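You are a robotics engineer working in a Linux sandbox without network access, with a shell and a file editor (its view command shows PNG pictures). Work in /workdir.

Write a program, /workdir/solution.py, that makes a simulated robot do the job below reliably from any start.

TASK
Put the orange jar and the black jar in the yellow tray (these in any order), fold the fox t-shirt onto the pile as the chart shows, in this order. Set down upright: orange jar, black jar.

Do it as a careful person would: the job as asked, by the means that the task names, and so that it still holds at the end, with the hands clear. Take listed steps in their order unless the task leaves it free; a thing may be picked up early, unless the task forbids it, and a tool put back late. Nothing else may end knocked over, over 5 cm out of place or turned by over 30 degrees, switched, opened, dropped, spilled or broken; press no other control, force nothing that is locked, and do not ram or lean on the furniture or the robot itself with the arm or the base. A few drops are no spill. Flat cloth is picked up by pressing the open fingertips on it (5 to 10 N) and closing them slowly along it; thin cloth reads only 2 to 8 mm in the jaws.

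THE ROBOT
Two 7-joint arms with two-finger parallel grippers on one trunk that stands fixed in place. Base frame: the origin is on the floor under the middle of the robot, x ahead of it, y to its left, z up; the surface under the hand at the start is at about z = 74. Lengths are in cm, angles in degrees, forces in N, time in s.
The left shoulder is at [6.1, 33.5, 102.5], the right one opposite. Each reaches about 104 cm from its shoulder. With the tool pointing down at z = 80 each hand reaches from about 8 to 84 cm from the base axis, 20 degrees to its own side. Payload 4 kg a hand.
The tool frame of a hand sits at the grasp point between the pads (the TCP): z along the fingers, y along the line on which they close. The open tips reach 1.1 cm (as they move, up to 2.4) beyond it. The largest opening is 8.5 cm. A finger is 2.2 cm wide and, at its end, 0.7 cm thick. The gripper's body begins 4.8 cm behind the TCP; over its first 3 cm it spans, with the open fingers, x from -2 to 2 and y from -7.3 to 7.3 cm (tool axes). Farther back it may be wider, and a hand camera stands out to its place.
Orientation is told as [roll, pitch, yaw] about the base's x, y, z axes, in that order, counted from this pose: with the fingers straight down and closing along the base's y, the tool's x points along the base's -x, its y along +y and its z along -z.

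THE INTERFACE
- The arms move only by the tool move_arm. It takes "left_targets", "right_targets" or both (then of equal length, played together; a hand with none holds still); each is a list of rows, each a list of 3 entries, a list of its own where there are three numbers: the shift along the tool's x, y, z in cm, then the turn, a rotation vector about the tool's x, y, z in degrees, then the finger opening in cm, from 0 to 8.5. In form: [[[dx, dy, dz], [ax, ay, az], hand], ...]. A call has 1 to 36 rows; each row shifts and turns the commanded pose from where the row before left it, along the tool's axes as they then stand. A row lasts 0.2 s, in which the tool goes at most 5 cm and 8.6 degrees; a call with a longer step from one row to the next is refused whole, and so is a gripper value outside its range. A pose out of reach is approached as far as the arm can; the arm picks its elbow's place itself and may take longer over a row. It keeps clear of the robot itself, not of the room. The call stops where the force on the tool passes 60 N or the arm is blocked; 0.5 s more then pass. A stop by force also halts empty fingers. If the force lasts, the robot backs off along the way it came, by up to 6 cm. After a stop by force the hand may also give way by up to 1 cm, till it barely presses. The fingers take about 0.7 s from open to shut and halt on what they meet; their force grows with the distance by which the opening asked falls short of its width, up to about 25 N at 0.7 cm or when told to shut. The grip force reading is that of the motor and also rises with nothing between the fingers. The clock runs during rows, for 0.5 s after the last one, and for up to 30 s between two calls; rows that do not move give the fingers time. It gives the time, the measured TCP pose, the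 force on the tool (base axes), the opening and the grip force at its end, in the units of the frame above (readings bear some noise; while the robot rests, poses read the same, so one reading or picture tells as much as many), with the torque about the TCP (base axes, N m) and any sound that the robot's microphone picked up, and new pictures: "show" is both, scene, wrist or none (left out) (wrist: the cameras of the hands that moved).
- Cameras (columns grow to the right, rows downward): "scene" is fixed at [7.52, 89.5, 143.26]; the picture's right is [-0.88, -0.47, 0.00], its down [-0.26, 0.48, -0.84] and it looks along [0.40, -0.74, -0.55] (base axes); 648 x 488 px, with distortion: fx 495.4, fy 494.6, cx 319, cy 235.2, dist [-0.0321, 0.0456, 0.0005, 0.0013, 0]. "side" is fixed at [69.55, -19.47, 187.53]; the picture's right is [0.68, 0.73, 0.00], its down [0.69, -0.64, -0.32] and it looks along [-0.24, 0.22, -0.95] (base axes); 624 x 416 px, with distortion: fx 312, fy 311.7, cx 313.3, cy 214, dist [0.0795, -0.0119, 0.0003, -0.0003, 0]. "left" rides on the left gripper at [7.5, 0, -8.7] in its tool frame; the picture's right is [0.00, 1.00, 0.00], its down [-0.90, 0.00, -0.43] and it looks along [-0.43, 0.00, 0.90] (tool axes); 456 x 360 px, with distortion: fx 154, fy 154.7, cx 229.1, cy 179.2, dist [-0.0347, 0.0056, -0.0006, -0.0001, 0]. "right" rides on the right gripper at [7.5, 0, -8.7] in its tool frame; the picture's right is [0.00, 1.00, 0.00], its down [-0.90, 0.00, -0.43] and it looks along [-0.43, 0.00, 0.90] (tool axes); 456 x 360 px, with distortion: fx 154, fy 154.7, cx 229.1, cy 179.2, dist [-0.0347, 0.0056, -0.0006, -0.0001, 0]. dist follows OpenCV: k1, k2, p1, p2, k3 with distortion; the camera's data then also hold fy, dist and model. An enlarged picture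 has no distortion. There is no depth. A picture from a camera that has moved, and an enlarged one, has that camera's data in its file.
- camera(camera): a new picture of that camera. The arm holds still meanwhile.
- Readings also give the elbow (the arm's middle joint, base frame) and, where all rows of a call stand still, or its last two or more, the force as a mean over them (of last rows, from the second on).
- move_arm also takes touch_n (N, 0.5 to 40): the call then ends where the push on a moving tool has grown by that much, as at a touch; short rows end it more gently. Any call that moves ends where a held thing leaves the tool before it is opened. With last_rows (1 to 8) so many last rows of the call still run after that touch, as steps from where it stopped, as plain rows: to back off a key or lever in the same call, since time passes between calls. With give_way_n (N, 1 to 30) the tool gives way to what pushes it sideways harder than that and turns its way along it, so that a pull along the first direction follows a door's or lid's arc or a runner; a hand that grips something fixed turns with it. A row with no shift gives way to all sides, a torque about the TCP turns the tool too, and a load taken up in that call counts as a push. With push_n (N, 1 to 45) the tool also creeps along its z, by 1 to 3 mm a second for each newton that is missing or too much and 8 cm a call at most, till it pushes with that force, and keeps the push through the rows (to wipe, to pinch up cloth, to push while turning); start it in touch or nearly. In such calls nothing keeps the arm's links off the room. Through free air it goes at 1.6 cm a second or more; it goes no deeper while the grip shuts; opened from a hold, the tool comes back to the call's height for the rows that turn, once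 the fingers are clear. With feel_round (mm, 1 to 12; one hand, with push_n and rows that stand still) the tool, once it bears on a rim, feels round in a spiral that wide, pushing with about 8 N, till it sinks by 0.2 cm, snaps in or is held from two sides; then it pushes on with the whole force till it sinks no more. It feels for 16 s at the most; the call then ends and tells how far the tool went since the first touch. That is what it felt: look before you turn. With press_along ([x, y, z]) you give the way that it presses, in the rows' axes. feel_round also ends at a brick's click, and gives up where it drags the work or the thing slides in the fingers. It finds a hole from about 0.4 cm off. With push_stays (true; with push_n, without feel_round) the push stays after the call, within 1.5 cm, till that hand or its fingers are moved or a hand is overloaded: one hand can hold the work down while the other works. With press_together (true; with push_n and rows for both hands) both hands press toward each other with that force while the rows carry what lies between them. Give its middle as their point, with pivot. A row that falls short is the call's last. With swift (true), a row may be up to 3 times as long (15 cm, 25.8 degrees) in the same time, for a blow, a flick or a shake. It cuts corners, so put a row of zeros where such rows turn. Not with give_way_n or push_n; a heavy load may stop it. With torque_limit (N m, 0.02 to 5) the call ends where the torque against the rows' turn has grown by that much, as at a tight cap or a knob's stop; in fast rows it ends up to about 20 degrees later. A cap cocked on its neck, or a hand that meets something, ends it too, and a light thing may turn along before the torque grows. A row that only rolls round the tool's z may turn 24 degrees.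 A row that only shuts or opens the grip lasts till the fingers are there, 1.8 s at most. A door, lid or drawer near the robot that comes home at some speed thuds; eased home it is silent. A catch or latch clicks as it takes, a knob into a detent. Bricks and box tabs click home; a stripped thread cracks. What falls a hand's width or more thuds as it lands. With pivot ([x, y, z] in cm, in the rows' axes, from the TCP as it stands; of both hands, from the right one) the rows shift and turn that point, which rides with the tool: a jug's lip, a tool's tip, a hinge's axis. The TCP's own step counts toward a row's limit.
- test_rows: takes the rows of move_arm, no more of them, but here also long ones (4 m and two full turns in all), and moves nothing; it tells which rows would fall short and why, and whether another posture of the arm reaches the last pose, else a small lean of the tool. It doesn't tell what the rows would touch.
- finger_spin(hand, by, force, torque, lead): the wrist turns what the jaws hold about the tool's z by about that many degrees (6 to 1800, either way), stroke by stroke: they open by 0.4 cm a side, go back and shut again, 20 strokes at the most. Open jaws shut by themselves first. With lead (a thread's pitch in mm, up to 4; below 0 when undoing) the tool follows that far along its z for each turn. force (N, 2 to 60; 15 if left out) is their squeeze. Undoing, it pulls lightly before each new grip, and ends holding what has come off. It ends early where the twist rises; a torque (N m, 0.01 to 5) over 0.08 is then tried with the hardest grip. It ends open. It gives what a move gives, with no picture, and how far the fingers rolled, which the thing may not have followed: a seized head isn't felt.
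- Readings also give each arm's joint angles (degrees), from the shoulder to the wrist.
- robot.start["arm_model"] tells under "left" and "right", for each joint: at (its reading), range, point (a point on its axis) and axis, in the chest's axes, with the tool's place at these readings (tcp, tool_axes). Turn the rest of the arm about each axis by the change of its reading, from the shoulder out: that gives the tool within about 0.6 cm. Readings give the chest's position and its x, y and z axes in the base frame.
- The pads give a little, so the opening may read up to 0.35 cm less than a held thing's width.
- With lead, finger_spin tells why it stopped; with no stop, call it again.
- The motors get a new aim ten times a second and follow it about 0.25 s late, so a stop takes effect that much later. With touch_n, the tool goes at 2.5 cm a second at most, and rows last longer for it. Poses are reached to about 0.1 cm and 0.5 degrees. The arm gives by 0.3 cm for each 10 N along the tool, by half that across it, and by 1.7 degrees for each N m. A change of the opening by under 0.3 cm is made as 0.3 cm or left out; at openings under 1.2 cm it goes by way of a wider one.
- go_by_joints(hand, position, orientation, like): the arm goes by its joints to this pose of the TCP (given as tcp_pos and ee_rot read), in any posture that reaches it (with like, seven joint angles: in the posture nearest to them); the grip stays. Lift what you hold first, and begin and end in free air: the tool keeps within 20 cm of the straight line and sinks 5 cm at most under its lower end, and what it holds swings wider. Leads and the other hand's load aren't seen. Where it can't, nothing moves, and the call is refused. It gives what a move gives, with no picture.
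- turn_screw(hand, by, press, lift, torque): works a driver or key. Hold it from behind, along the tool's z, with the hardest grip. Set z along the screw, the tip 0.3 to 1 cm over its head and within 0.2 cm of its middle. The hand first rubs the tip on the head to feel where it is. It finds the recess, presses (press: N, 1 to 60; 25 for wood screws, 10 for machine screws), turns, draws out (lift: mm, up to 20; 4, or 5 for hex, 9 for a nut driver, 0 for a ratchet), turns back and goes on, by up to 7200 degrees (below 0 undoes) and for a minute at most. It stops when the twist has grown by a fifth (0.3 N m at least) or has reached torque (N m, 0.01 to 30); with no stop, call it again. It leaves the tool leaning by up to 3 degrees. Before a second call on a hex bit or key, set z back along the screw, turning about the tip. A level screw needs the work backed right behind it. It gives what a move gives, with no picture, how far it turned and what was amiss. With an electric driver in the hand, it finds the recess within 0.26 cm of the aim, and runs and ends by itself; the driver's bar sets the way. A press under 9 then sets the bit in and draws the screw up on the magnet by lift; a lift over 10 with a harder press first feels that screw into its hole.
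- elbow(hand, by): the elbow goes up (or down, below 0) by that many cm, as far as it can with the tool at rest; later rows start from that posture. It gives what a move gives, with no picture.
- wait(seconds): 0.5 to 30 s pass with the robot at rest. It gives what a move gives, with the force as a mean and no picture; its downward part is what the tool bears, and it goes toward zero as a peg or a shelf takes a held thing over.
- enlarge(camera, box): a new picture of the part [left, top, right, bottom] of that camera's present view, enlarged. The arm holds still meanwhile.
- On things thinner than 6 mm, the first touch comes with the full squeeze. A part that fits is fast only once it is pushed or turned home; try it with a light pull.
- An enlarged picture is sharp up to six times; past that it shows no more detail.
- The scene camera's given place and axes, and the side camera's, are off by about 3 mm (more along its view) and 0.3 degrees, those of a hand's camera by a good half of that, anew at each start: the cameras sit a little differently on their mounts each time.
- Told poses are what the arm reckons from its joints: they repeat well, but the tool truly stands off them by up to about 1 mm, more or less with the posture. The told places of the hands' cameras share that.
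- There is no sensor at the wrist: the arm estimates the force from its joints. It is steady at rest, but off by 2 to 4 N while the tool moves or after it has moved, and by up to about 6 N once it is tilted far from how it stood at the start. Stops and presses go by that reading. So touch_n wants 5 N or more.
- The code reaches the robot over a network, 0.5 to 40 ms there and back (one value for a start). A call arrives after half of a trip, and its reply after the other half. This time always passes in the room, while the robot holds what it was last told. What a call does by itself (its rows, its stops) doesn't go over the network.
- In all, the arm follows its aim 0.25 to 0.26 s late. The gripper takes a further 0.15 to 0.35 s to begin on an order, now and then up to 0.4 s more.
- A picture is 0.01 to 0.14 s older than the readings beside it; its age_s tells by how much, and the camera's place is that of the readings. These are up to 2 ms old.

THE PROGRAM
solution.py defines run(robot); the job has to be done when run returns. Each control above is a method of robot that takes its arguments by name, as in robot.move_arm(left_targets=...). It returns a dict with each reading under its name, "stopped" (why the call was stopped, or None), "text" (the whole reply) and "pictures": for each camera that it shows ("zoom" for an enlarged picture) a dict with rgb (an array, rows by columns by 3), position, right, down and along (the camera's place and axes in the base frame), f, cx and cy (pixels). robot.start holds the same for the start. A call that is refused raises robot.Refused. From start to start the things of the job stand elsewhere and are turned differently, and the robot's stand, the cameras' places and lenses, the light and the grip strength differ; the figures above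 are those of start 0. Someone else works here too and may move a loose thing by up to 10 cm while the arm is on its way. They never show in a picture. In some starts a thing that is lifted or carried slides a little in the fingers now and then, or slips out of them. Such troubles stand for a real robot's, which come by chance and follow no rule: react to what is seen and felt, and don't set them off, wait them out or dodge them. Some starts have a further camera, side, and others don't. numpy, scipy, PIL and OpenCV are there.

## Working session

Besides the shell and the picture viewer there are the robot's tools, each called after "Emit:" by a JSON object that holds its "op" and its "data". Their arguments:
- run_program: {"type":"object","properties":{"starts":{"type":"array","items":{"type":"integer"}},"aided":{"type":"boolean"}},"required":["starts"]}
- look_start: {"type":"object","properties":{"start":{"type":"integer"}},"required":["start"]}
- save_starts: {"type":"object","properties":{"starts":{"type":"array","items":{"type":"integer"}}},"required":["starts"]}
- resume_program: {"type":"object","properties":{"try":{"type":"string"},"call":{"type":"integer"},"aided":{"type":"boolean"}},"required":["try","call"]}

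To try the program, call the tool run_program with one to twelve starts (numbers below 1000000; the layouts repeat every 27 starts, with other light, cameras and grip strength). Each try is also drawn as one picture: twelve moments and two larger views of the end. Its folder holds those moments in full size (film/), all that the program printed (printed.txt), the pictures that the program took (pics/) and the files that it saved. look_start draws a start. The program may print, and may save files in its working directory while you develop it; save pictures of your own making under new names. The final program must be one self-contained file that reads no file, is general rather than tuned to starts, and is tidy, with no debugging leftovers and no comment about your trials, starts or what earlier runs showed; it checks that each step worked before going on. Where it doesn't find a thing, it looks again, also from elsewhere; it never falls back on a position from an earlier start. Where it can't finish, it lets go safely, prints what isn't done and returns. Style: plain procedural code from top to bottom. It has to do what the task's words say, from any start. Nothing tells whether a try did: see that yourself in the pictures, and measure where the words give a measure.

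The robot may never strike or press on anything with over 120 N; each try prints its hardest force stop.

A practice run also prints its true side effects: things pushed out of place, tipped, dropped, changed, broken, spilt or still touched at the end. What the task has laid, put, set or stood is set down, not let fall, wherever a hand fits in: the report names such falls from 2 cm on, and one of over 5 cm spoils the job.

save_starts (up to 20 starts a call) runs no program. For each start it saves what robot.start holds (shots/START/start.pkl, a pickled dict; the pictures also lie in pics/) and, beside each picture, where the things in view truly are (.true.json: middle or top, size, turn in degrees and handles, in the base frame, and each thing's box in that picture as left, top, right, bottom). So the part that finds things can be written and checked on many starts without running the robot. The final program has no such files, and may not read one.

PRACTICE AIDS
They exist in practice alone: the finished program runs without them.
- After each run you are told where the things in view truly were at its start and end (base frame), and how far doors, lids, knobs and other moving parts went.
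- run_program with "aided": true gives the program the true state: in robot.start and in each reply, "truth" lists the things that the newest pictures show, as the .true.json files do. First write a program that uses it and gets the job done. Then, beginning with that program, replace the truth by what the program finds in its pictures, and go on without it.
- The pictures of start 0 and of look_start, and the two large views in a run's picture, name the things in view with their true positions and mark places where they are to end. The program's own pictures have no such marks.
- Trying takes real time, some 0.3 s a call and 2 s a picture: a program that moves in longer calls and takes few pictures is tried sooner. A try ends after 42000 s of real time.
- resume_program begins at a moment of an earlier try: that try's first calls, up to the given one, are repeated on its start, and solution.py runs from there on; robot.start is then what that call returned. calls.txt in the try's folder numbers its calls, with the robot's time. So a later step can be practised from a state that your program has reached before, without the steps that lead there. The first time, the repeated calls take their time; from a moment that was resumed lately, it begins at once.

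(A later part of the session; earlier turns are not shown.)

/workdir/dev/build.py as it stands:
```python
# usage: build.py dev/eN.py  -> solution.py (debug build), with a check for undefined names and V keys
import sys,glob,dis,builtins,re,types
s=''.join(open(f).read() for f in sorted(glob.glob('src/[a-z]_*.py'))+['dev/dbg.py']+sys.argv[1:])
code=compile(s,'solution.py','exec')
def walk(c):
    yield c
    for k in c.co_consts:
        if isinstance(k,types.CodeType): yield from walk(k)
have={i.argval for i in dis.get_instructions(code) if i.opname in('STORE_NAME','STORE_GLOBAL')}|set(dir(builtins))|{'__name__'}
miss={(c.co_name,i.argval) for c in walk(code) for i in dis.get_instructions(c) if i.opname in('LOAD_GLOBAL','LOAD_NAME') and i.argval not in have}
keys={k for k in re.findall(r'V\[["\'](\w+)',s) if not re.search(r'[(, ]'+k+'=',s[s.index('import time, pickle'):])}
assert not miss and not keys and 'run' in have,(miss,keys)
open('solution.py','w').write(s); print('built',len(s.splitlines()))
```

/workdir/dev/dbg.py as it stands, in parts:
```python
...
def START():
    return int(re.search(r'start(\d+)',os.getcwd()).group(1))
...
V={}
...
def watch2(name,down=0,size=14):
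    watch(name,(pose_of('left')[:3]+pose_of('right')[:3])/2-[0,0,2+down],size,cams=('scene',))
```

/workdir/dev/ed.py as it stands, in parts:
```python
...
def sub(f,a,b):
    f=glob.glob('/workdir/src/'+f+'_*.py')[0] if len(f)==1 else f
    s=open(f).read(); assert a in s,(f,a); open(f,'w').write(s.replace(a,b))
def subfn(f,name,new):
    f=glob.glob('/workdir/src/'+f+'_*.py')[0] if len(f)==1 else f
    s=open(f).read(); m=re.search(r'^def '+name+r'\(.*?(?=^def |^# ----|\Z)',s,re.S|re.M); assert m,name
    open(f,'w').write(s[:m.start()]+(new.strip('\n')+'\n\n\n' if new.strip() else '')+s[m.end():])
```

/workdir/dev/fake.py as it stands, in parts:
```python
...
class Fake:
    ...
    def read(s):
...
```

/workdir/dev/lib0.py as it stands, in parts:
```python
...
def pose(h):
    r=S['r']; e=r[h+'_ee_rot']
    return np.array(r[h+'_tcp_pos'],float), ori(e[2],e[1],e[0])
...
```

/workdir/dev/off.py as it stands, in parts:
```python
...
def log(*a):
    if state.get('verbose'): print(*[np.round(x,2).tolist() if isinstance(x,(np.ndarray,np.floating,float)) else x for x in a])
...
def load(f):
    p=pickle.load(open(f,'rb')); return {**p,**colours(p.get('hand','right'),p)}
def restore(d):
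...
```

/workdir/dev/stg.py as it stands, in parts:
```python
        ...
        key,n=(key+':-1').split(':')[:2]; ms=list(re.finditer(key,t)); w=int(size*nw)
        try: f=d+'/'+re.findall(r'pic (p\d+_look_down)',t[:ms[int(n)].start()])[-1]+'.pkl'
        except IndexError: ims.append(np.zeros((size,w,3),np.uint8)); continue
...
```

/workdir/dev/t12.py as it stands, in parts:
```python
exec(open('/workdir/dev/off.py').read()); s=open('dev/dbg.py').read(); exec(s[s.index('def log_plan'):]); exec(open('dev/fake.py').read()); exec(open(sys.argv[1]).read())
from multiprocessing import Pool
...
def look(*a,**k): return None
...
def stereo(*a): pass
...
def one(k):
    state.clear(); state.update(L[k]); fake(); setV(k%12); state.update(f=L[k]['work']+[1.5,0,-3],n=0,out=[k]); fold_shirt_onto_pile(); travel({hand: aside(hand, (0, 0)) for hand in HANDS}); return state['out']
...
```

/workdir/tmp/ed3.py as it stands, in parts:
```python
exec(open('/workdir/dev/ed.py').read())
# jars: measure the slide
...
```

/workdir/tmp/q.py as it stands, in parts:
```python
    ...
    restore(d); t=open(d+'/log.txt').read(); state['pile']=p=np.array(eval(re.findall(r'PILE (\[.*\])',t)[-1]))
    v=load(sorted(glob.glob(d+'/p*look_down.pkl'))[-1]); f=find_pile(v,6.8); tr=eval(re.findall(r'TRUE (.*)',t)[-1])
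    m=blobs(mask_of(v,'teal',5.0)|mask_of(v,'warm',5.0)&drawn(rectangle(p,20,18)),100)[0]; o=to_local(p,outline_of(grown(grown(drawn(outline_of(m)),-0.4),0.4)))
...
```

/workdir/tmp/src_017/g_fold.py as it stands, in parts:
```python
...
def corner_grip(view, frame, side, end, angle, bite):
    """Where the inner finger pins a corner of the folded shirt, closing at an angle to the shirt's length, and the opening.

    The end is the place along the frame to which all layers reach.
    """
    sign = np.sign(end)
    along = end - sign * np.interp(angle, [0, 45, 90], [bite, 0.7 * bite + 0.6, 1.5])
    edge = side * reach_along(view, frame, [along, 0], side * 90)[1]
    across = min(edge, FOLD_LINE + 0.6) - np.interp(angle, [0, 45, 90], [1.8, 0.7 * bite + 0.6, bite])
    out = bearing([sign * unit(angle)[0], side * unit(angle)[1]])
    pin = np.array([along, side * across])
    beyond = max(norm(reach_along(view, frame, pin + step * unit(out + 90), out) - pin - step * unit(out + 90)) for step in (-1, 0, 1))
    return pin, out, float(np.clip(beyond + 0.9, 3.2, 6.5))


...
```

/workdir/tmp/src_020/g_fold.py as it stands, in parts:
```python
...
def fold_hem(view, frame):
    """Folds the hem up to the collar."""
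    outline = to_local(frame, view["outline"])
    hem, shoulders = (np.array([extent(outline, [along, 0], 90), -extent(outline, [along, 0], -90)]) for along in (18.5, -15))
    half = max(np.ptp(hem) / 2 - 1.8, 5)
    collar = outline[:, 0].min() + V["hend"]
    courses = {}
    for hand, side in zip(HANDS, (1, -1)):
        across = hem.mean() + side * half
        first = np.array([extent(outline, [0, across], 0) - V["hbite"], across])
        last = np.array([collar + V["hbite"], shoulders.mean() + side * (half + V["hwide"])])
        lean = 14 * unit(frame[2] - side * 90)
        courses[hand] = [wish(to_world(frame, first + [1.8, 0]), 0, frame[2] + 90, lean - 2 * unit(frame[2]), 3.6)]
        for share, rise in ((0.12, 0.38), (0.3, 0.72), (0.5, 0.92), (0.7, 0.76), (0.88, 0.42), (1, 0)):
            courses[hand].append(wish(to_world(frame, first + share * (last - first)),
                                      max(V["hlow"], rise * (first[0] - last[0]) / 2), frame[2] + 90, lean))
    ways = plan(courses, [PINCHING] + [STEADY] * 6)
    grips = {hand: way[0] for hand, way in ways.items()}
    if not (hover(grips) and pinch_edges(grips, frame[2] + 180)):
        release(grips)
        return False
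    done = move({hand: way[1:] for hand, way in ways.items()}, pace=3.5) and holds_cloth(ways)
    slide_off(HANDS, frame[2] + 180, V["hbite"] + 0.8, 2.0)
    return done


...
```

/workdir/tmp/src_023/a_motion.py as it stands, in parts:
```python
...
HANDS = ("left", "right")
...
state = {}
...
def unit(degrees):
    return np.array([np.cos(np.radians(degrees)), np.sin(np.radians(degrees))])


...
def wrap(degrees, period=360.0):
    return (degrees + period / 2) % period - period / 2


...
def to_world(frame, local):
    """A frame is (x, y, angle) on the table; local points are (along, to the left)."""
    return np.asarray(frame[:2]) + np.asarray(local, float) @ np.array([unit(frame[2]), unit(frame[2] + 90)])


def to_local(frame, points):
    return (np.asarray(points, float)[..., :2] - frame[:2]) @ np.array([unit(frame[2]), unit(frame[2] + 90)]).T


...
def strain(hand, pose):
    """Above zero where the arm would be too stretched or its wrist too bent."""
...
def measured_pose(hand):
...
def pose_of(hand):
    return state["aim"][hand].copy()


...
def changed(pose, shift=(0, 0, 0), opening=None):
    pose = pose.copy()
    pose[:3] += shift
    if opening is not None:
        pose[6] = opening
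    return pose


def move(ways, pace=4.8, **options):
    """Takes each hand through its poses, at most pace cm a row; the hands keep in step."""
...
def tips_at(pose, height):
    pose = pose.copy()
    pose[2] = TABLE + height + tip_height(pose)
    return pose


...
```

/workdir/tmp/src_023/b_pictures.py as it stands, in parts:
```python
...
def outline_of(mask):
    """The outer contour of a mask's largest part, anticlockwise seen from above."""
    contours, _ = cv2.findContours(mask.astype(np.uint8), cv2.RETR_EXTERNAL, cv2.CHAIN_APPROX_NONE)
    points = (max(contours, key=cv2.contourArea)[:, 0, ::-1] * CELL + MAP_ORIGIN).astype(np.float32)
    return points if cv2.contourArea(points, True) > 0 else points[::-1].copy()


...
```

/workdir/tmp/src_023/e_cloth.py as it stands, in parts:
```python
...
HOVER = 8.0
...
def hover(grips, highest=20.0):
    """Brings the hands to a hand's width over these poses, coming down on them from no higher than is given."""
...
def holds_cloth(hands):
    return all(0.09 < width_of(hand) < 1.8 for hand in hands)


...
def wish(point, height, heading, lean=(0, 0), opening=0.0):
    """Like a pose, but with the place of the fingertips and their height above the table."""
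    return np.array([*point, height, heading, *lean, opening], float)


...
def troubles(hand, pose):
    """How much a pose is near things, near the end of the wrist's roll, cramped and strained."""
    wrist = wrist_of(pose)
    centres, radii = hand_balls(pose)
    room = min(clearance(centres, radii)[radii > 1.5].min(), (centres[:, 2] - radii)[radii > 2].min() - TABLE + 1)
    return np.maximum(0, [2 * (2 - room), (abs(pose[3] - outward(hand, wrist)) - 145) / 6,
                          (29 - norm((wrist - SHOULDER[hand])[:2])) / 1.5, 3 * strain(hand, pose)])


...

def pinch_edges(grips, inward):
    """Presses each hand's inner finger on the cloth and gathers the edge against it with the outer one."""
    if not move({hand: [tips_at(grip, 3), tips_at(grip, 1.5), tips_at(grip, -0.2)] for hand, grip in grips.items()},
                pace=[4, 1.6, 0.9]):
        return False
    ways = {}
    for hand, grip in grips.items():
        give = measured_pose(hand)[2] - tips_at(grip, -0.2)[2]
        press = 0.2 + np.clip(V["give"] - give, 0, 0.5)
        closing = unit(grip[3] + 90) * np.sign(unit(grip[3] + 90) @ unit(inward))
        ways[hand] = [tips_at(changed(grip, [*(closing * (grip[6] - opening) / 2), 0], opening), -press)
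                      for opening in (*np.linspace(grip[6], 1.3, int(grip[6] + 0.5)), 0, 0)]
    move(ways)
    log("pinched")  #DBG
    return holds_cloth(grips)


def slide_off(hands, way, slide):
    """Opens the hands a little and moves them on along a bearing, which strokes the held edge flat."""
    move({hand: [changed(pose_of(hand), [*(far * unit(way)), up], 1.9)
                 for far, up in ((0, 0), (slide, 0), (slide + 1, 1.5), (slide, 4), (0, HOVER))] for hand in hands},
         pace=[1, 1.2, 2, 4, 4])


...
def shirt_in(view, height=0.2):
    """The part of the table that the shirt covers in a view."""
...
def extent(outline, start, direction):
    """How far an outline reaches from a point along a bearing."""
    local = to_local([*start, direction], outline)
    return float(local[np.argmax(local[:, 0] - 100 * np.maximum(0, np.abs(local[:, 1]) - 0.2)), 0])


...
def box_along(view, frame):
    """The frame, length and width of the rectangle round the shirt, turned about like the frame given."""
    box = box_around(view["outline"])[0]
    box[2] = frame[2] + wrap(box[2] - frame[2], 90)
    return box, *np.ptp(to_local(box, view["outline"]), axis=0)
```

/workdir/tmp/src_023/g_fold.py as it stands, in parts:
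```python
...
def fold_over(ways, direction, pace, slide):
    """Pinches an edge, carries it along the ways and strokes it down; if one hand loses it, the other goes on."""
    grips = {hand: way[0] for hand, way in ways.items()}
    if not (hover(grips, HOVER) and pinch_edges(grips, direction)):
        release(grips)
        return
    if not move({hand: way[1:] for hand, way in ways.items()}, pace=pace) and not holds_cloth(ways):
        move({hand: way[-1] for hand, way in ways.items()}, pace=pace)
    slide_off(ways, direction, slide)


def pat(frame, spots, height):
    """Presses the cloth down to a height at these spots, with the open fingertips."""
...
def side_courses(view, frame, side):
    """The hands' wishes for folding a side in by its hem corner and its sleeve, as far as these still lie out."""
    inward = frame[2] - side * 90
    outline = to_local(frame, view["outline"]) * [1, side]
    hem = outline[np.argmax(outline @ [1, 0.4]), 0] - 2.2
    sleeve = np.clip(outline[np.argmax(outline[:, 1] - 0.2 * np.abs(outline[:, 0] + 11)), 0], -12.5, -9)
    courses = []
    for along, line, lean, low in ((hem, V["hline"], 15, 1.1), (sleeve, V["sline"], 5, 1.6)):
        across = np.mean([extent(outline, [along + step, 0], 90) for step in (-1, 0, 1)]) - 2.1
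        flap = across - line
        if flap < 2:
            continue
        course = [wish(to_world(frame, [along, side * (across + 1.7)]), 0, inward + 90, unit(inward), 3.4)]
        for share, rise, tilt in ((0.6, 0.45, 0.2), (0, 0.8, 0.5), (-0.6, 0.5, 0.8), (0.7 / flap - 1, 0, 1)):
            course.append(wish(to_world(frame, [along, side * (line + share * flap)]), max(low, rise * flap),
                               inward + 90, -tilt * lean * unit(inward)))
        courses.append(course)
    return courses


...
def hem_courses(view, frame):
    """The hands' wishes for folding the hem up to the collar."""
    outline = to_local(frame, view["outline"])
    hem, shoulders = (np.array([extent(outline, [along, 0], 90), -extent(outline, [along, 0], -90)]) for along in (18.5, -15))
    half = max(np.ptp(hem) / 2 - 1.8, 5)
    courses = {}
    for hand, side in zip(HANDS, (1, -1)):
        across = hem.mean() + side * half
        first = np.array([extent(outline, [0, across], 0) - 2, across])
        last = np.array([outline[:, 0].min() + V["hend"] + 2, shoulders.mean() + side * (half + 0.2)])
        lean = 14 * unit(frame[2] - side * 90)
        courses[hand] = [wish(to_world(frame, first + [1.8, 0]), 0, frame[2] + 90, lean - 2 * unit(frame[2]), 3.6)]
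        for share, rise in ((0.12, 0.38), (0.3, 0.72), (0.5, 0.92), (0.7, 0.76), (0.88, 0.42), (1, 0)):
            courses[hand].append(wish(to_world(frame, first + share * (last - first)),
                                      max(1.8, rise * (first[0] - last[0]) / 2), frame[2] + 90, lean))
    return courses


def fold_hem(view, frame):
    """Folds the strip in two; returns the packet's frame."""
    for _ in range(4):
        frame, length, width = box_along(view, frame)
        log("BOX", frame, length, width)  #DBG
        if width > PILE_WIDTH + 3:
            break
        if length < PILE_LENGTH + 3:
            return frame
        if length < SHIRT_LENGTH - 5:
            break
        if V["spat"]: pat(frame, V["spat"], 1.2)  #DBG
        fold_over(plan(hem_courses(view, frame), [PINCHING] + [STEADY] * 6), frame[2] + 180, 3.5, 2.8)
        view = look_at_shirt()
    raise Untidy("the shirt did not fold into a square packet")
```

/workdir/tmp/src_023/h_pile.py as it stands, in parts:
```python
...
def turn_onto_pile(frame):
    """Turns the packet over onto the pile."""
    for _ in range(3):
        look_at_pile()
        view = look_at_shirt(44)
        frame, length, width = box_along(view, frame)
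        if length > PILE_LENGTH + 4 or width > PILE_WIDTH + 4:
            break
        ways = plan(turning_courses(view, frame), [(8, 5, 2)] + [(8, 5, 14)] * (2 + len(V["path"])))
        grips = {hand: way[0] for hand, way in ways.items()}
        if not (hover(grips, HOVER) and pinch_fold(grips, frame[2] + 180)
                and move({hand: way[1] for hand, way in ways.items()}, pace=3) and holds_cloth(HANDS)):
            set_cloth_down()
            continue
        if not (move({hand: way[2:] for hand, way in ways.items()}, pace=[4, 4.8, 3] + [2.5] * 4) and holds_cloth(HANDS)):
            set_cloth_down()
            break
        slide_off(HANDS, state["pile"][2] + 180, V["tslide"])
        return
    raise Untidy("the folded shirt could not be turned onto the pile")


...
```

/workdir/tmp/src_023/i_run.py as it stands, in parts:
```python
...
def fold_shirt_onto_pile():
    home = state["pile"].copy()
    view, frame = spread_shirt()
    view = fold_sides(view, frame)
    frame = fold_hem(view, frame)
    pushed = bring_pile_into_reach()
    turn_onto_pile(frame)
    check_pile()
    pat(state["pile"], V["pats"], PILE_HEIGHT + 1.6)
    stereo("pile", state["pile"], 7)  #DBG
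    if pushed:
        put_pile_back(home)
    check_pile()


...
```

View /workdir/tmp/a.jpg

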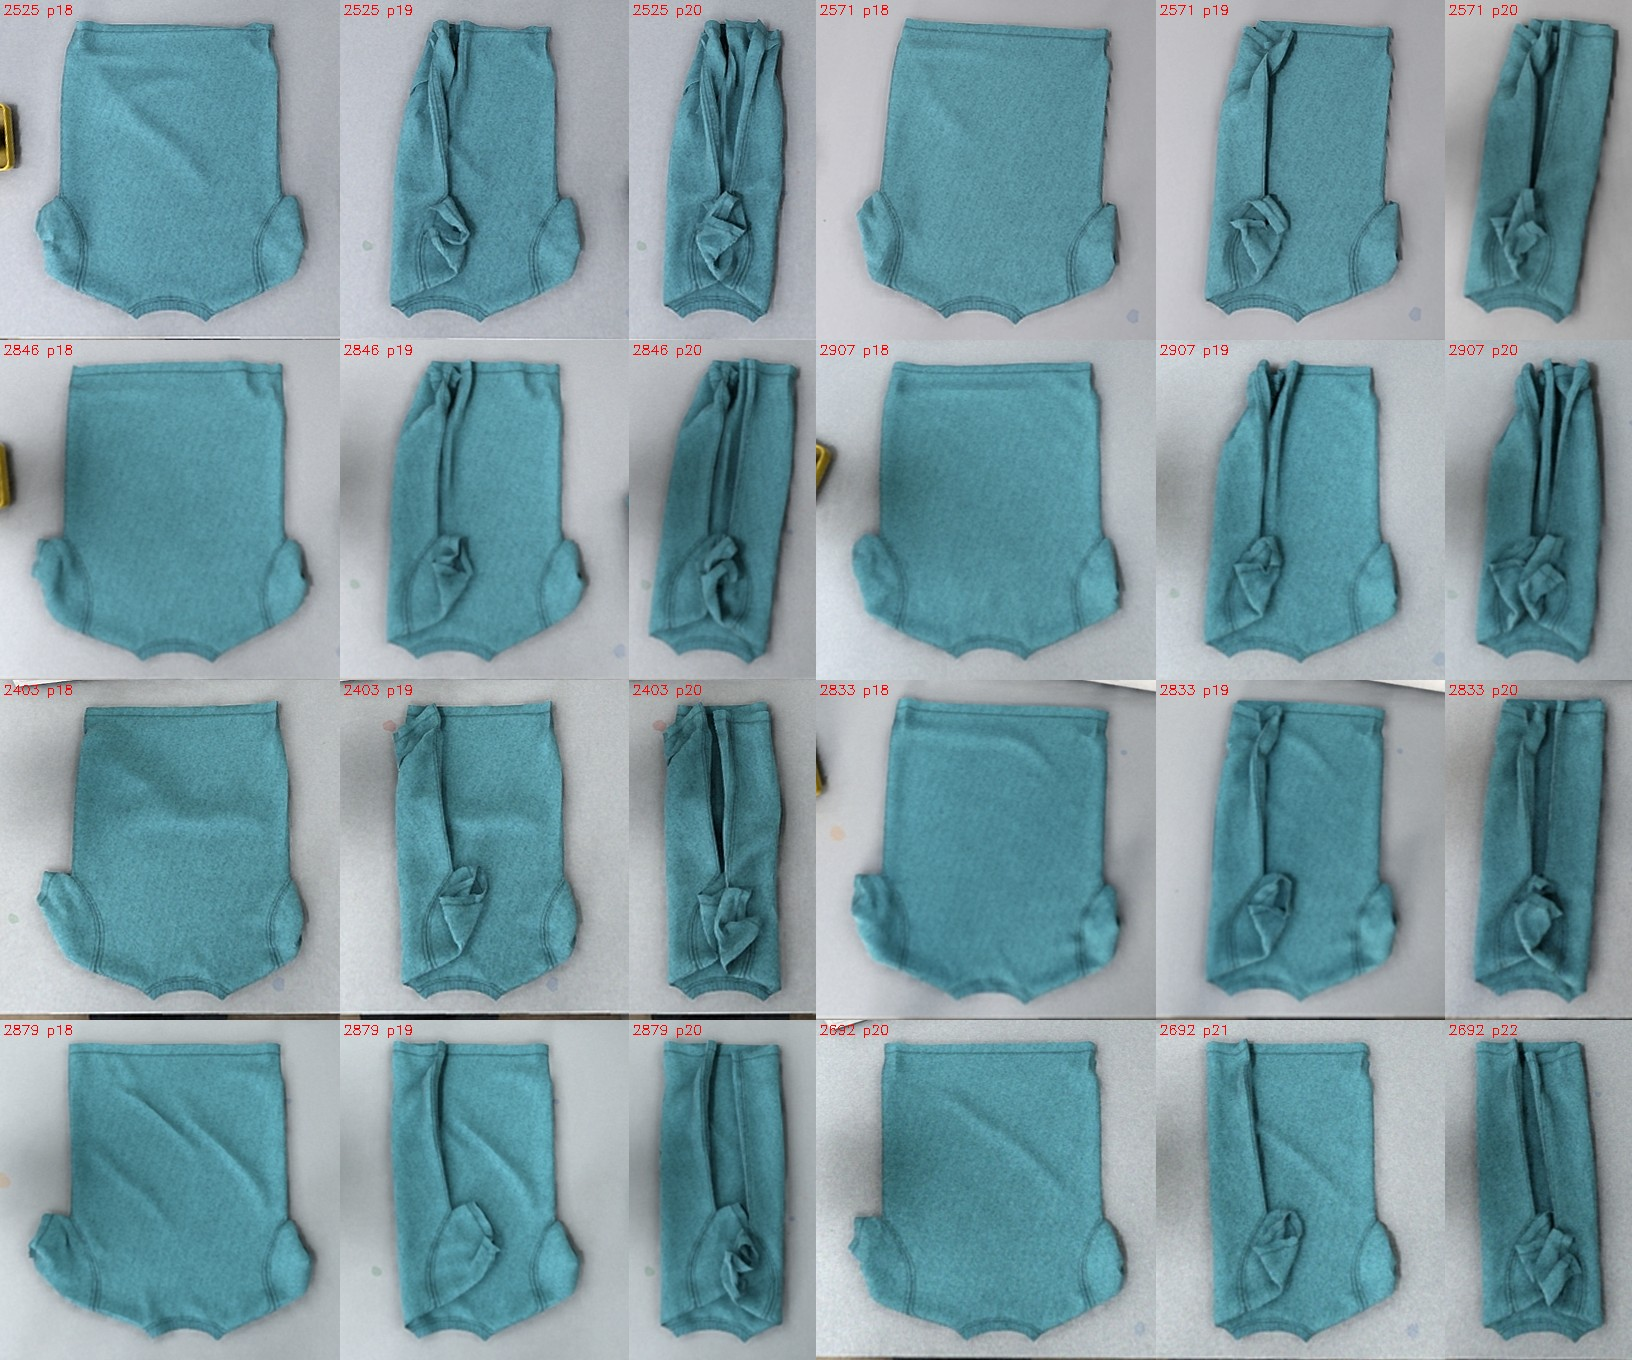

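```bash
cd /workdir
cat dev/ed.py; cat > dev/nk.py <<'E'
# usage: nk.py runs : truth of neck / hem corners in the pile's frame after the turning pinch
import glob,sys,re,numpy as np
for d in sorted(sum([glob.glob(f'runs/{r}*') for r in sys.argv[1].split(',')],[])):
    t=open(d+'/log.txt').read(); i=t.rfind('FOLDW')
    if i<0: continue
    p=np.array(eval(re.findall(r'PILE (\[.*\])',t[:i])[-1])); a=np.radians(p[2]); R=np.array([[np.cos(a),np.sin(a)],[-np.sin(a),np.cos(a)]])
    loc=lambda q:np.round(R@(np.array(q[:2])-p[:2]),1).tolist()
    print(d[-4:],int(d.split('start')[1])//27%12,end=' '); last=None
    for l in t[i:].splitlines():
        if 'TRUE' in l: last=eval(l.split('TRUE')[1])
        m=re.search(r'\] (HELD|CHECK)(.*)',l)
        if m and last: print('\n     ',m[1],'neck',loc(last[1]),'hem',loc(last[0][0]),loc(last[0][1]),'top',last[-1],m[2],end='')
    print()
E
python3 dev/nk.py 023 | awk 'NR%3!=0' | paste - - | cut -c1-150; for d in runs/023*; do grep TRUE $d/log.txt | tail -1 | awk '{printf "%s ", $NF}'; done
```

```text
import re,glob
def sub(f,a,b):
    f=glob.glob('/workdir/src/'+f+'_*.py')[0] if len(f)==1 else f
    s=open(f).read(); assert a in s,(f,a); open(f,'w').write(s.replace(a,b))
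def subfn(f,name,new):
    f=glob.glob('/workdir/src/'+f+'_*.py')[0] if len(f)==1 else f
    s=open(f).read(); m=re.search(r'^def '+name+r'\(.*?(?=^def |^# ----|\Z)',s,re.S|re.M); assert m,name
    open(f,'w').write(s[:m.start()]+(new.strip('\n')+'\n\n\n' if new.strip() else '')+s[m.end():])
2623 1 	      CHECK neck [9.1, -2.8] hem [8.3, 5.3] [9.5, -6.7] top 82.2  [1.04, -1.29] -2.11 0.78
2648 2 	      CHECK neck [10.7, -0.2] hem [7.3, 3.8] [5.7, -5.4] top 82.4  [2.68, 0.28] -2.66 0.03
2692 3 	      CHECK neck [9.5, 1.0] hem [10.0, 5.3] [6.0, -2.9] top 82.4  [0.77, 0.82] 3.26 0.32
2710 4 	      CHECK neck [9.5, -3.1] hem [4.9, 3.8] [5.1, -4.4] top 82.7  [1.01, -2.47] -0.03 1.57
2750 5 	      CHECK neck [10.3, -2.1] hem [6.1, 2.9] [7.9, -7.4] top 82.1  [1.72, -1.24] 2.47 0.39
2761 6 	      CHECK neck [10.0, -0.7] hem [6.5, 6.0] [8.0, -4.6] top 81.8  [1.29, -0.22] -3.87 0.85
2805 7 	      CHECK neck [8.4, -0.7] hem [7.4, 3.3] [6.9, -3.5] top 82.3  [0.6, -0.46] -3.77 0.76
2833 8 	      CHECK neck [9.1, -0.4] hem [6.9, 3.0] [7.7, -3.5] top 82.2  [0.75, 0.03] 1.15 0.76
2846 9 	      CHECK neck [9.9, -3.0] hem [5.8, 3.9] [4.8, -2.0] top 82.6  [1.44, -1.44] -2.5 0.78
2879 10 	      CHECK neck [8.0, 3.2] hem [6.4, 2.9] [4.8, -3.8] top 81.9  [-1.0, 2.9] 2.3 2.26
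2907 11 	      CHECK neck [8.2, 2.0] hem [8.0, 9.4] [7.5, -5.2] top 82.4  [-0.07, 1.59] 14.47 1.17
2938 0 	      CHECK neck [9.4, -2.2] hem [6.4, 8.3] [7.6, -5.8] top 81.9  [1.28, -1.0] 5.06 0.71
81.7] 81.5] 81.8] 81.9] 81.6] 81.7] 81.6] 81.6] 82.0] 81.8] 82.2] 81.6] 
```

```bash
cd /workdir && cat > dev/asym.py <<'E'
# usage: asym.py runs : strip edges about the shirt's own centre line (first flat fit), and final lateral errors
exec(open('/workdir/dev/off.py').read())
rows=[]
for d in sorted(sum([glob.glob(f'runs/{r}*') for r in sys.argv[1].split(',')],[])):
    restore(d); t=open(d+'/log.txt').read()
    if 'CHECK' not in t: continue
    def view(i):
        v=load(d+'/'+re.findall(r'pic (p\d+_look_down)',t[:i])[-1]+'.pkl'); return outline_of(shirt_in(v)).astype(float)
    true=lambda i:eval(re.findall(r'TRUE (.*)',t[:i])[-1])
    f=np.array(eval(re.findall(r'FIT (\[.*\])',t)[-1])); i=t.find('BOX')
    o=to_local(f,view(i)); o1=to_local(f,view(t.find('SIDE'))); n=to_local(f,np.array(true(i)[1]))[1]
    A=(-17,-8,0,10,19)
    L=[extent(o,[a,0],90) for a in A]; R=[extent(o,[a,0],-90) for a in A]; L1=[extent(o1,[a,0],90) for a in A]
    j=t.find('CHECK'); p=np.array(eval(re.findall(r'PILE (\[.*\])',t[:j])[-1])); nf=to_local(p,np.array(true(j)[1]))[1]
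    fox=eval(re.findall(r'CHECK (\[.*\])',t)[0])[1]; w=[float(x) for x in re.findall(r'FOLDW (\S+) (\S+)',t)[-1]] if 'FOLDW' in t else [np.nan]*2
    k=t.rfind('PACKET'); state['pile']=p; op=view(k); b=box_along({'outline':op},f)[0]; sides=eval(re.findall(r'PACKET \S+ \S+ (\[.*\])',t)[-1])
    npk=to_local(b,np.array(true(k)[1]))[1]-np.mean(sides)
    print(d[-4:],'L',np.round(L,1),'R',np.round(R,1),f'neck strip {n:4.1f} packet {npk:4.1f} pile {nf:4.1f} fox {fox:4.1f} boxturn {wrap(b[2]-f[2]):4.1f}')
    rows.append([*L,*R,n,npk,nf,fox,*L1])
rows=np.array(rows); print('mean',rows.mean(0).round(1)); print('std ',rows.std(0).round(1)); print(np.corrcoef(rows[:,11:14].T).round(2))
E
python3 dev/asym.py 022,023
```

```text
2299 L [8.2 7.9 7.9 8.  7.5] R [8.6 8.5 8.7 8.  6.1] neck strip -0.1 packet -0.3 pile -3.4 fox -1.8 boxturn  0.9
2331 L [10.7 10.   9.6  9.2  8.5] R [5.9 6.2 7.1 7.7 7.8] neck strip  2.1 packet -0.8 pile  0.0 fox -0.0 boxturn -4.5
2369 L [8.6 8.7 8.5 8.3 8. ] R [8.6 8.6 8.7 8.3 7.8] neck strip  0.1 packet -0.2 pile  0.5 fox  0.8 boxturn -1.0
2402 L [8.3 8.2 8.1 8.2 7.7] R [8.1 7.8 7.9 8.  7.9] neck strip -0.6 packet -0.2 pile -0.6 fox -0.4 boxturn -1.3
2403 L [8.8 8.6 8.9 8.4 7.2] R [7.2 7.2 7.4 7.8 6.8] neck strip -0.1 packet -0.9 pile -0.7 fox -0.1 boxturn  0.9
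2431 L [8.7 8.3 8.4 7.9 6.5] R [7.3 7.7 8.2 8.5 8.5] neck strip  0.4 packet -0.5 pile -1.1 fox -0.9 boxturn -0.1
2480 L [9.3 8.9 8.8 8.9 8.5] R [7.  6.9 7.2 7.3 6.9] neck strip -0.3 packet -1.7 pile -2.7 fox -1.9 boxturn -1.7
2503 L [8.8 8.8 8.8 8.5 8.1] R [8.  7.8 7.8 7.7 7.5] neck strip -0.8 packet -1.7 pile -3.5 fox -1.4 boxturn  1.9
2525 L [7.9 7.8 7.5 5.7 3. ] R [7.7 8.4 9.2 9.1 8.8] neck strip -0.1 packet  0.8 pile -0.5 fox  0.3 boxturn -2.5
2548 L [7.6 7.5 7.6 7.7 6.4] R [8.2 8.7 9.  9.1 9. ] neck strip -0.7 packet -1.7 pile -3.9 fox -1.8 boxturn -0.7
2571 L [10.4  9.9  9.8  8.8  7.2] R [5.7 6.  7.1 7.7 7.6] neck strip  1.4 packet -0.6 pile -1.7 fox -0.8 boxturn -1.6
2594 L [7.7 7.6 7.6 8.2 7.8] R [9.  9.  9.2 8.4 7.8] neck strip  0.3 packet  1.5 pile  0.3 fox  0.1 boxturn  3.4
2623 L [9.1 8.8 8.7 8.6 8.1] R [8.1 7.8 7.9 8.  7.3] neck strip  0.1 packet -1.6 pile -2.8 fox -1.3 boxturn -2.5
2648 L [8.6 8.3 8.4 8.4 8.7] R [8.4 8.5 9.  8.8 8.5] neck strip -0.5 packet -0.7 pile -0.2 fox  0.3 boxturn -1.2
2692 L [8.3 8.2 8.3 8.1 7.7] R [8.9 8.8 8.8 8.4 7.5] neck strip -0.1 packet  0.2 pile  1.0 fox  0.8 boxturn -2.3
2710 L [9.6 9.2 9.  8.6 7.9] R [7.6 8.1 8.3 8.3 8.6] neck strip -0.7 packet -2.4 pile -3.1 fox -2.5 boxturn -1.8
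2750 L [8.6 9.  9.  8.9 8. ] R [7.8 7.6 8.3 8.3 8.4] neck strip  0.0 packet -1.0 pile -2.1 fox -1.2 boxturn  2.1
2761 L [10.3  9.2  9.   8.3  6.6] R [6.5 7.  7.8 8.1 8.1] neck strip -0.2 packet -2.7 pile -0.7 fox -0.2 boxturn -6.9
2805 L [8.7 8.7 8.9 8.5 8.2] R [9.2 9.4 9.4 9.  7.7] neck strip  0.3 packet  0.2 pile -0.7 fox -0.5 boxturn -0.8
2833 L [9.  8.6 8.5 7.9 6.7] R [7.6 8.1 8.3 8.5 8.5] neck strip -0.1 packet -1.6 pile -0.4 fox  0.0 boxturn -1.6
2846 L [13.4 12.5 11.4  9.7  6.4] R [4.  5.1 6.2 7.3 7.2] neck strip  3.1 packet -2.4 pile -3.0 fox -1.4 boxturn -7.5
2879 L [9.5 9.1 8.7 8.3 7.4] R [8.1 8.7 9.3 9.6 9.4] neck strip  2.5 packet  1.7 pile  3.2 fox  2.9 boxturn -2.6
2907 L [9.4 8.7 8.2 7.2 4.3] R [7.2 7.9 8.4 7.8 6.7] neck strip -0.1 packet -0.8 pile  2.0 fox  1.6 boxturn -4.1
2938 L [9.3 9.2 9.2 9.3 7.7] R [7.3 7.6 7.8 8.5 8.3] neck strip -0.9 packet -1.4 pile -2.2 fox -1.0 boxturn  0.4
mean [ 9.1  8.8  8.7  8.3  7.3  7.6  7.8  8.2  8.3  7.9  0.2 -0.8 -1.1 -0.4
  8.3  8.2  8.3  8.   7. ]
std  [1.2 1.  0.8 0.8 1.3 1.1 1.  0.8 0.6 0.8 1.  1.1 1.8 1.2 0.5 0.5 0.5 0.8
 1.5]
[[1.   0.65 0.65]
 [0.65 1.   0.96]
 [0.65 0.96 1.  ]]
```

```bash
cd /workdir && cat > /tmp/p.py <<'E'
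exec(open('/workdir/dev/ed.py').read())
subfn('e','pinch_edges','''
def opened_outward(grip, inward, opening):
    """The pose in which the inner finger stands where the fingers of the grip meet."""
    closing = unit(grip[3] + 90) * np.sign(unit(grip[3] + 90) @ unit(inward))
    return changed(grip, [*(-closing * opening / 2), 0], opening)


def pinch_edges(grips, inward):
    """Presses each hand's inner finger on the cloth and gathers the edge against it with the outer one."""
    astride = {hand: opened_outward(grip, inward, grip[6]) for hand, grip in grips.items()}
    descents = {hand: [tips_at(pose, height) for height in (3, 1.5, -0.2)] for hand, pose in astride.items()}
    if not (hover(astride, HOVER) and move(descents, pace=[4, 1.6, 0.9])):
        return False
    ways = {}
    for hand, grip in grips.items():
        give = measured_pose(hand)[2] - descents[hand][-1][2]
        press = 0.2 + np.clip(0.65 - give, 0, 0.5)
        ways[hand] = [tips_at(opened_outward(grip, inward, opening), -press)
                      for opening in (*np.linspace(grip[6], 1.3, int(grip[6] + 0.5)), 0, 0)]
    move(ways)
    log("pinched")  #DBG
    return holds_cloth(grips)
''')
sub('g','if not (hover(grips, HOVER) and pinch_edges(grips, direction)):','if not pinch_edges(grips, direction):')
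sub('g','((hem, V["hline"], 15, 1.1), (sleeve, V["sline"], 5, 1.6))','((hem, V["hline"], V["hlean"], 1.3), (sleeve, V["sline"], 5, 2.6 - 0.5 * side))')
sub('g','[along, side * (across + 1.7)]','[along, side * across]')
sub('g','for share, rise, tilt in ((0.6, 0.45, 0.2), (0, 0.8, 0.5), (-0.6, 0.5, 0.8), (0.7 / flap - 1, 0, 1)):','for share, rise, tilt in (*V["arc"], (0.7 / flap - 1, 0, 1)):')
sub('g','max(low, rise * flap),','max(low, rise * (flap + V["taut"])),')
sub('g','half = max(np.ptp(hem) / 2 - 1.8, 5)','half = max(np.ptp(hem) / 2 - 2.4, 4.5)')
sub('g','extent(outline, [0, across], 0) - 2, across]','extent(outline, [0, across], 0) - V["hbite"], across]')
sub('g','V["hend"] + 2,','V["hend"] + V["hbite"],')
sub('g','wish(to_world(frame, first + [1.8, 0]), 0, frame[2] + 90, lean - 2 * unit(frame[2]), 3.6)','wish(to_world(frame, first), 0, frame[2] + 90, lean - 2 * unit(frame[2]), V["hbite"] + 1.3)')
sub('g','''        if V["spat"]: pat(frame, V["spat"], 1.2)  #DBG
''','')
subfn('e','slide_off','''
def slide_off(hands, way, slide, opening=1.9):
    """Opens the hands a little and moves them on along a bearing, which strokes the held edge flat."""
    move({hand: [changed(pose_of(hand), [*(far * unit(way)), up], opening)
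                 for far, up in ((0, 0), (slide, 0), (slide + 1, 1.5), (slide, 4), (0, HOVER))] for hand in hands},
         pace=[1, 1.2, 2, 4, 4])
''')
sub('h','''        slide_off(HANDS, state["pile"][2] + 180, V["tslide"])
''','''        look("left"); watch2("held"); log("HELD")  #DBG
        slide_off(HANDS, state["pile"][2] + 180, V["tslide"], V["trel"])
''')
sub('i','''    stereo("pile", state["pile"], 7)  #DBG
''','')
E
python3 /tmp/p.py && cat > dev/e16.py <<'E'
def setV(k):
    V.update(hline=8.3,sline=8.4,hend=-0.9,toe=12,tbite=1.3,topen=4,ttilt=6,
             arc=[(0.8,0.5,0.3),(0.1,0.9,0.7),(-0.6,0.58,1)],taut=[0.6,1.8][k//6],hlean=[20,40][k%2],
             hbite=[2.0,2.8][k//2%2],trel=[1.9,3.2,4.2][k%3],tslide=[2.2,2.8,2.2][k%3],
             path=[(14,25),(14,20),(8.5,18.5),(-1,10.5),(-6.2,5),(-7.8,2.2)],
             pats=[(4,-1.5),(4,1.5),(0.5,1.5),(0.5,-1.5),(-3,-1.5),(-3,1.5),(-8,2.5),(-8,-2.5)])
_run=run
def run(robot):
    setV(START()//27%12); state['reading']=robot.start; log(V)
    try: _run(robot)
    except Exception as e:
        import traceback; log(traceback.format_exc()); print('EXC',e)
E
python3 dev/build.py dev/e16.py && time python3 dev/t12.py dev/e16.py "[0,4,7,12,24,18]" 2>&1 | tail -40 | cut -c1-200
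```

```text
built 1585
0 P2 P3 fold_over/pinch_edges(g5.7 c3.9 s1.3) fold_over/pinch_edges(g5.9 c3.6 s1.1) P10 fold_over/pinch_edges(g5.2 c0.3 s-1.0) fold_over/pinch_edges(g5.3 c0.1 s-1.6) P10
4 P1 P16 P15 fold_over/pinch_edges(g6.1 c-0.1 s-3.0) fold_over/pinch_edges(g5.9 c-0.3 s-3.3) P4
7 P8 fold_over/pinch_edges(g5.5 c5.2 s1.3) fold_over/pinch_edges(g5.5 c5.1 s1.2) P2 P14 fold_over/pinch_edges(g6.0 c-0.3 s-1.4) fold_over/pinch_edges(g5.9 c-0.5 s-2.0) P3 turn_onto_pile/slide_off(g6.7
12 P7 fold_over/pinch_edges(g5.1 c3.6 s1.0) P1 fold_over/pinch_edges(g6.0 c2.7 s1.0) P2 fold_over/pinch_edges(g5.9 c2.1 s1.7) fold_over/pinch_edges(g5.9 c1.9 s1.5) P3
24 P0 P3 hover/travel(g3.2 c5.4 s-0.7) P4 fold_over/pinch_edges(g5.9 c0.0 s-2.9) fold_over/pinch_edges(g5.9 c-0.2 s-3.4) P1
18 P4 fold_over/pinch_edges(g5.8 c5.4 s1.1) P2 fold_over/pinch_edges(g5.8 c4.0 s1.1) P2 fold_over/pinch_edges(g5.8 c-0.0 s1.3) fold_over/pinch_edges(g5.8 c-0.2 s1.1) P2
real	0m19.433s
user	0m35.578s
sys	0m0.328s
```

```bash
cd /workdir && python3 - <<'E'
exec(open('/workdir/dev/ed.py').read())
sub('e','3 * strain(hand, pose)])','3 * strain(hand, pose) + pose[6]])')
E
python3 dev/build.py dev/e16.py && python3 dev/t12.py dev/e16.py "list(range(27))" 2>&1 | sed 's/fold_over\/pinch_edges/pe/g' | cut -c1-170; python3 -c "
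L=[12,18,11,17,6,24,0,13,3,21,8,15]
print([27*(109+i)+l for i,l in enumerate(L)])"; cp -r src tmp/src_024
```

```text
built 1585
0 P2 P4 P10 pe(g5.3 c0.3 s-1.0) pe(g5.3 c0.1 s-1.6) P10
1 P7 P1 P3 pe(g5.6 c0.3 s-0.5) pe(g5.6 c0.1 s-1.0) P11
2 P3 P1 P2 P1
3 P1 P2 P4 pe(g5.3 c-0.1 s-2.9) pe(g5.3 c-0.3 s-3.4) P1
4 P1 P18 P15 pe(g6.1 c-0.1 s-2.9) pe(g6.0 c-0.3 s-3.1) fold_over/fold_over(g5.9 c1.0 s-4.0) P4
5 P6 P1 P4 pe(g5.5 c0.3 s-0.9) pe(g5.5 c0.1 s-1.5) P1
6 P13 P1 P2 P1
7 P9 P2 P14 pe(g6.0 c-0.3 s-1.4) pe(g5.9 c-0.5 s-2.0) P3 turn_onto_pile/slide_off(g6.7 c0.4 s-18.9)
8 P21 P1 P4 pe(g8.2 c0.7 s0.3) pe(g7.9 c0.5 s0.3) P1
9 P0 P10 P3 P2
10 P10 P1 P5 pe(g5.5 c-0.3 s-0.2) pe(g5.5 c-0.5 s-0.7) P1
11 P5 P2 P2 P1
12 P8 P2 P2 P3
13 P2 pe(g6.0 c1.0 s0.1) P2 P8 pe(g5.3 c0.4 s-3.0) pe(g5.3 c0.2 s-3.6) P1
14 P18 P1 P4 P1
15 P4 P1 P2 P1
16 P2 P2 P2 P1 turn_onto_pile/slide_off(g9.7 c0.7 s-19.2)
17 P5 P3 P3 P0
18 P5 P3 P2 pe(g5.9 c-0.0 s0.9) pe(g5.9 c-0.2 s0.7) P2
19 P1 P9 P4 pe(g6.6 c0.1 s0.6) pe(g6.2 c-0.1 s0.5) P1
20 P0 P8 P3 pe(g5.9 c0.1 s0.6) pe(g5.9 c-0.1 s0.4) P5
21 P2 P2 P2 P0
22 P4 P4 P3 pe(g6.0 c-0.2 s0.8) pe(g5.9 c-0.4 s0.6) P3
23 P6 P1 P6 pe(g5.3 c-0.2 s-0.9) pe(g5.3 c-0.4 s-1.4) P6
24 P0 P3 hover/travel(g3.2 c5.4 s-0.7) P4 pe(g5.9 c0.0 s-2.9) pe(g5.9 c-0.2 s-3.4) P1
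25 P11 P1 P5 pe(g5.5 c0.1 s-0.5) pe(g5.5 c-0.1 s-1.0) P1 turn_onto_pile/slide_off(g8.8 c0.6 s-20.1)
26 P2 P8 P9 pe(g5.2 c-0.1 s1.0) pe(g5.2 c-0.3 s0.8) P2
[2955, 2988, 3008, 3041, 3057, 3102, 3105, 3145, 3162, 3207, 3221, 3255]
```

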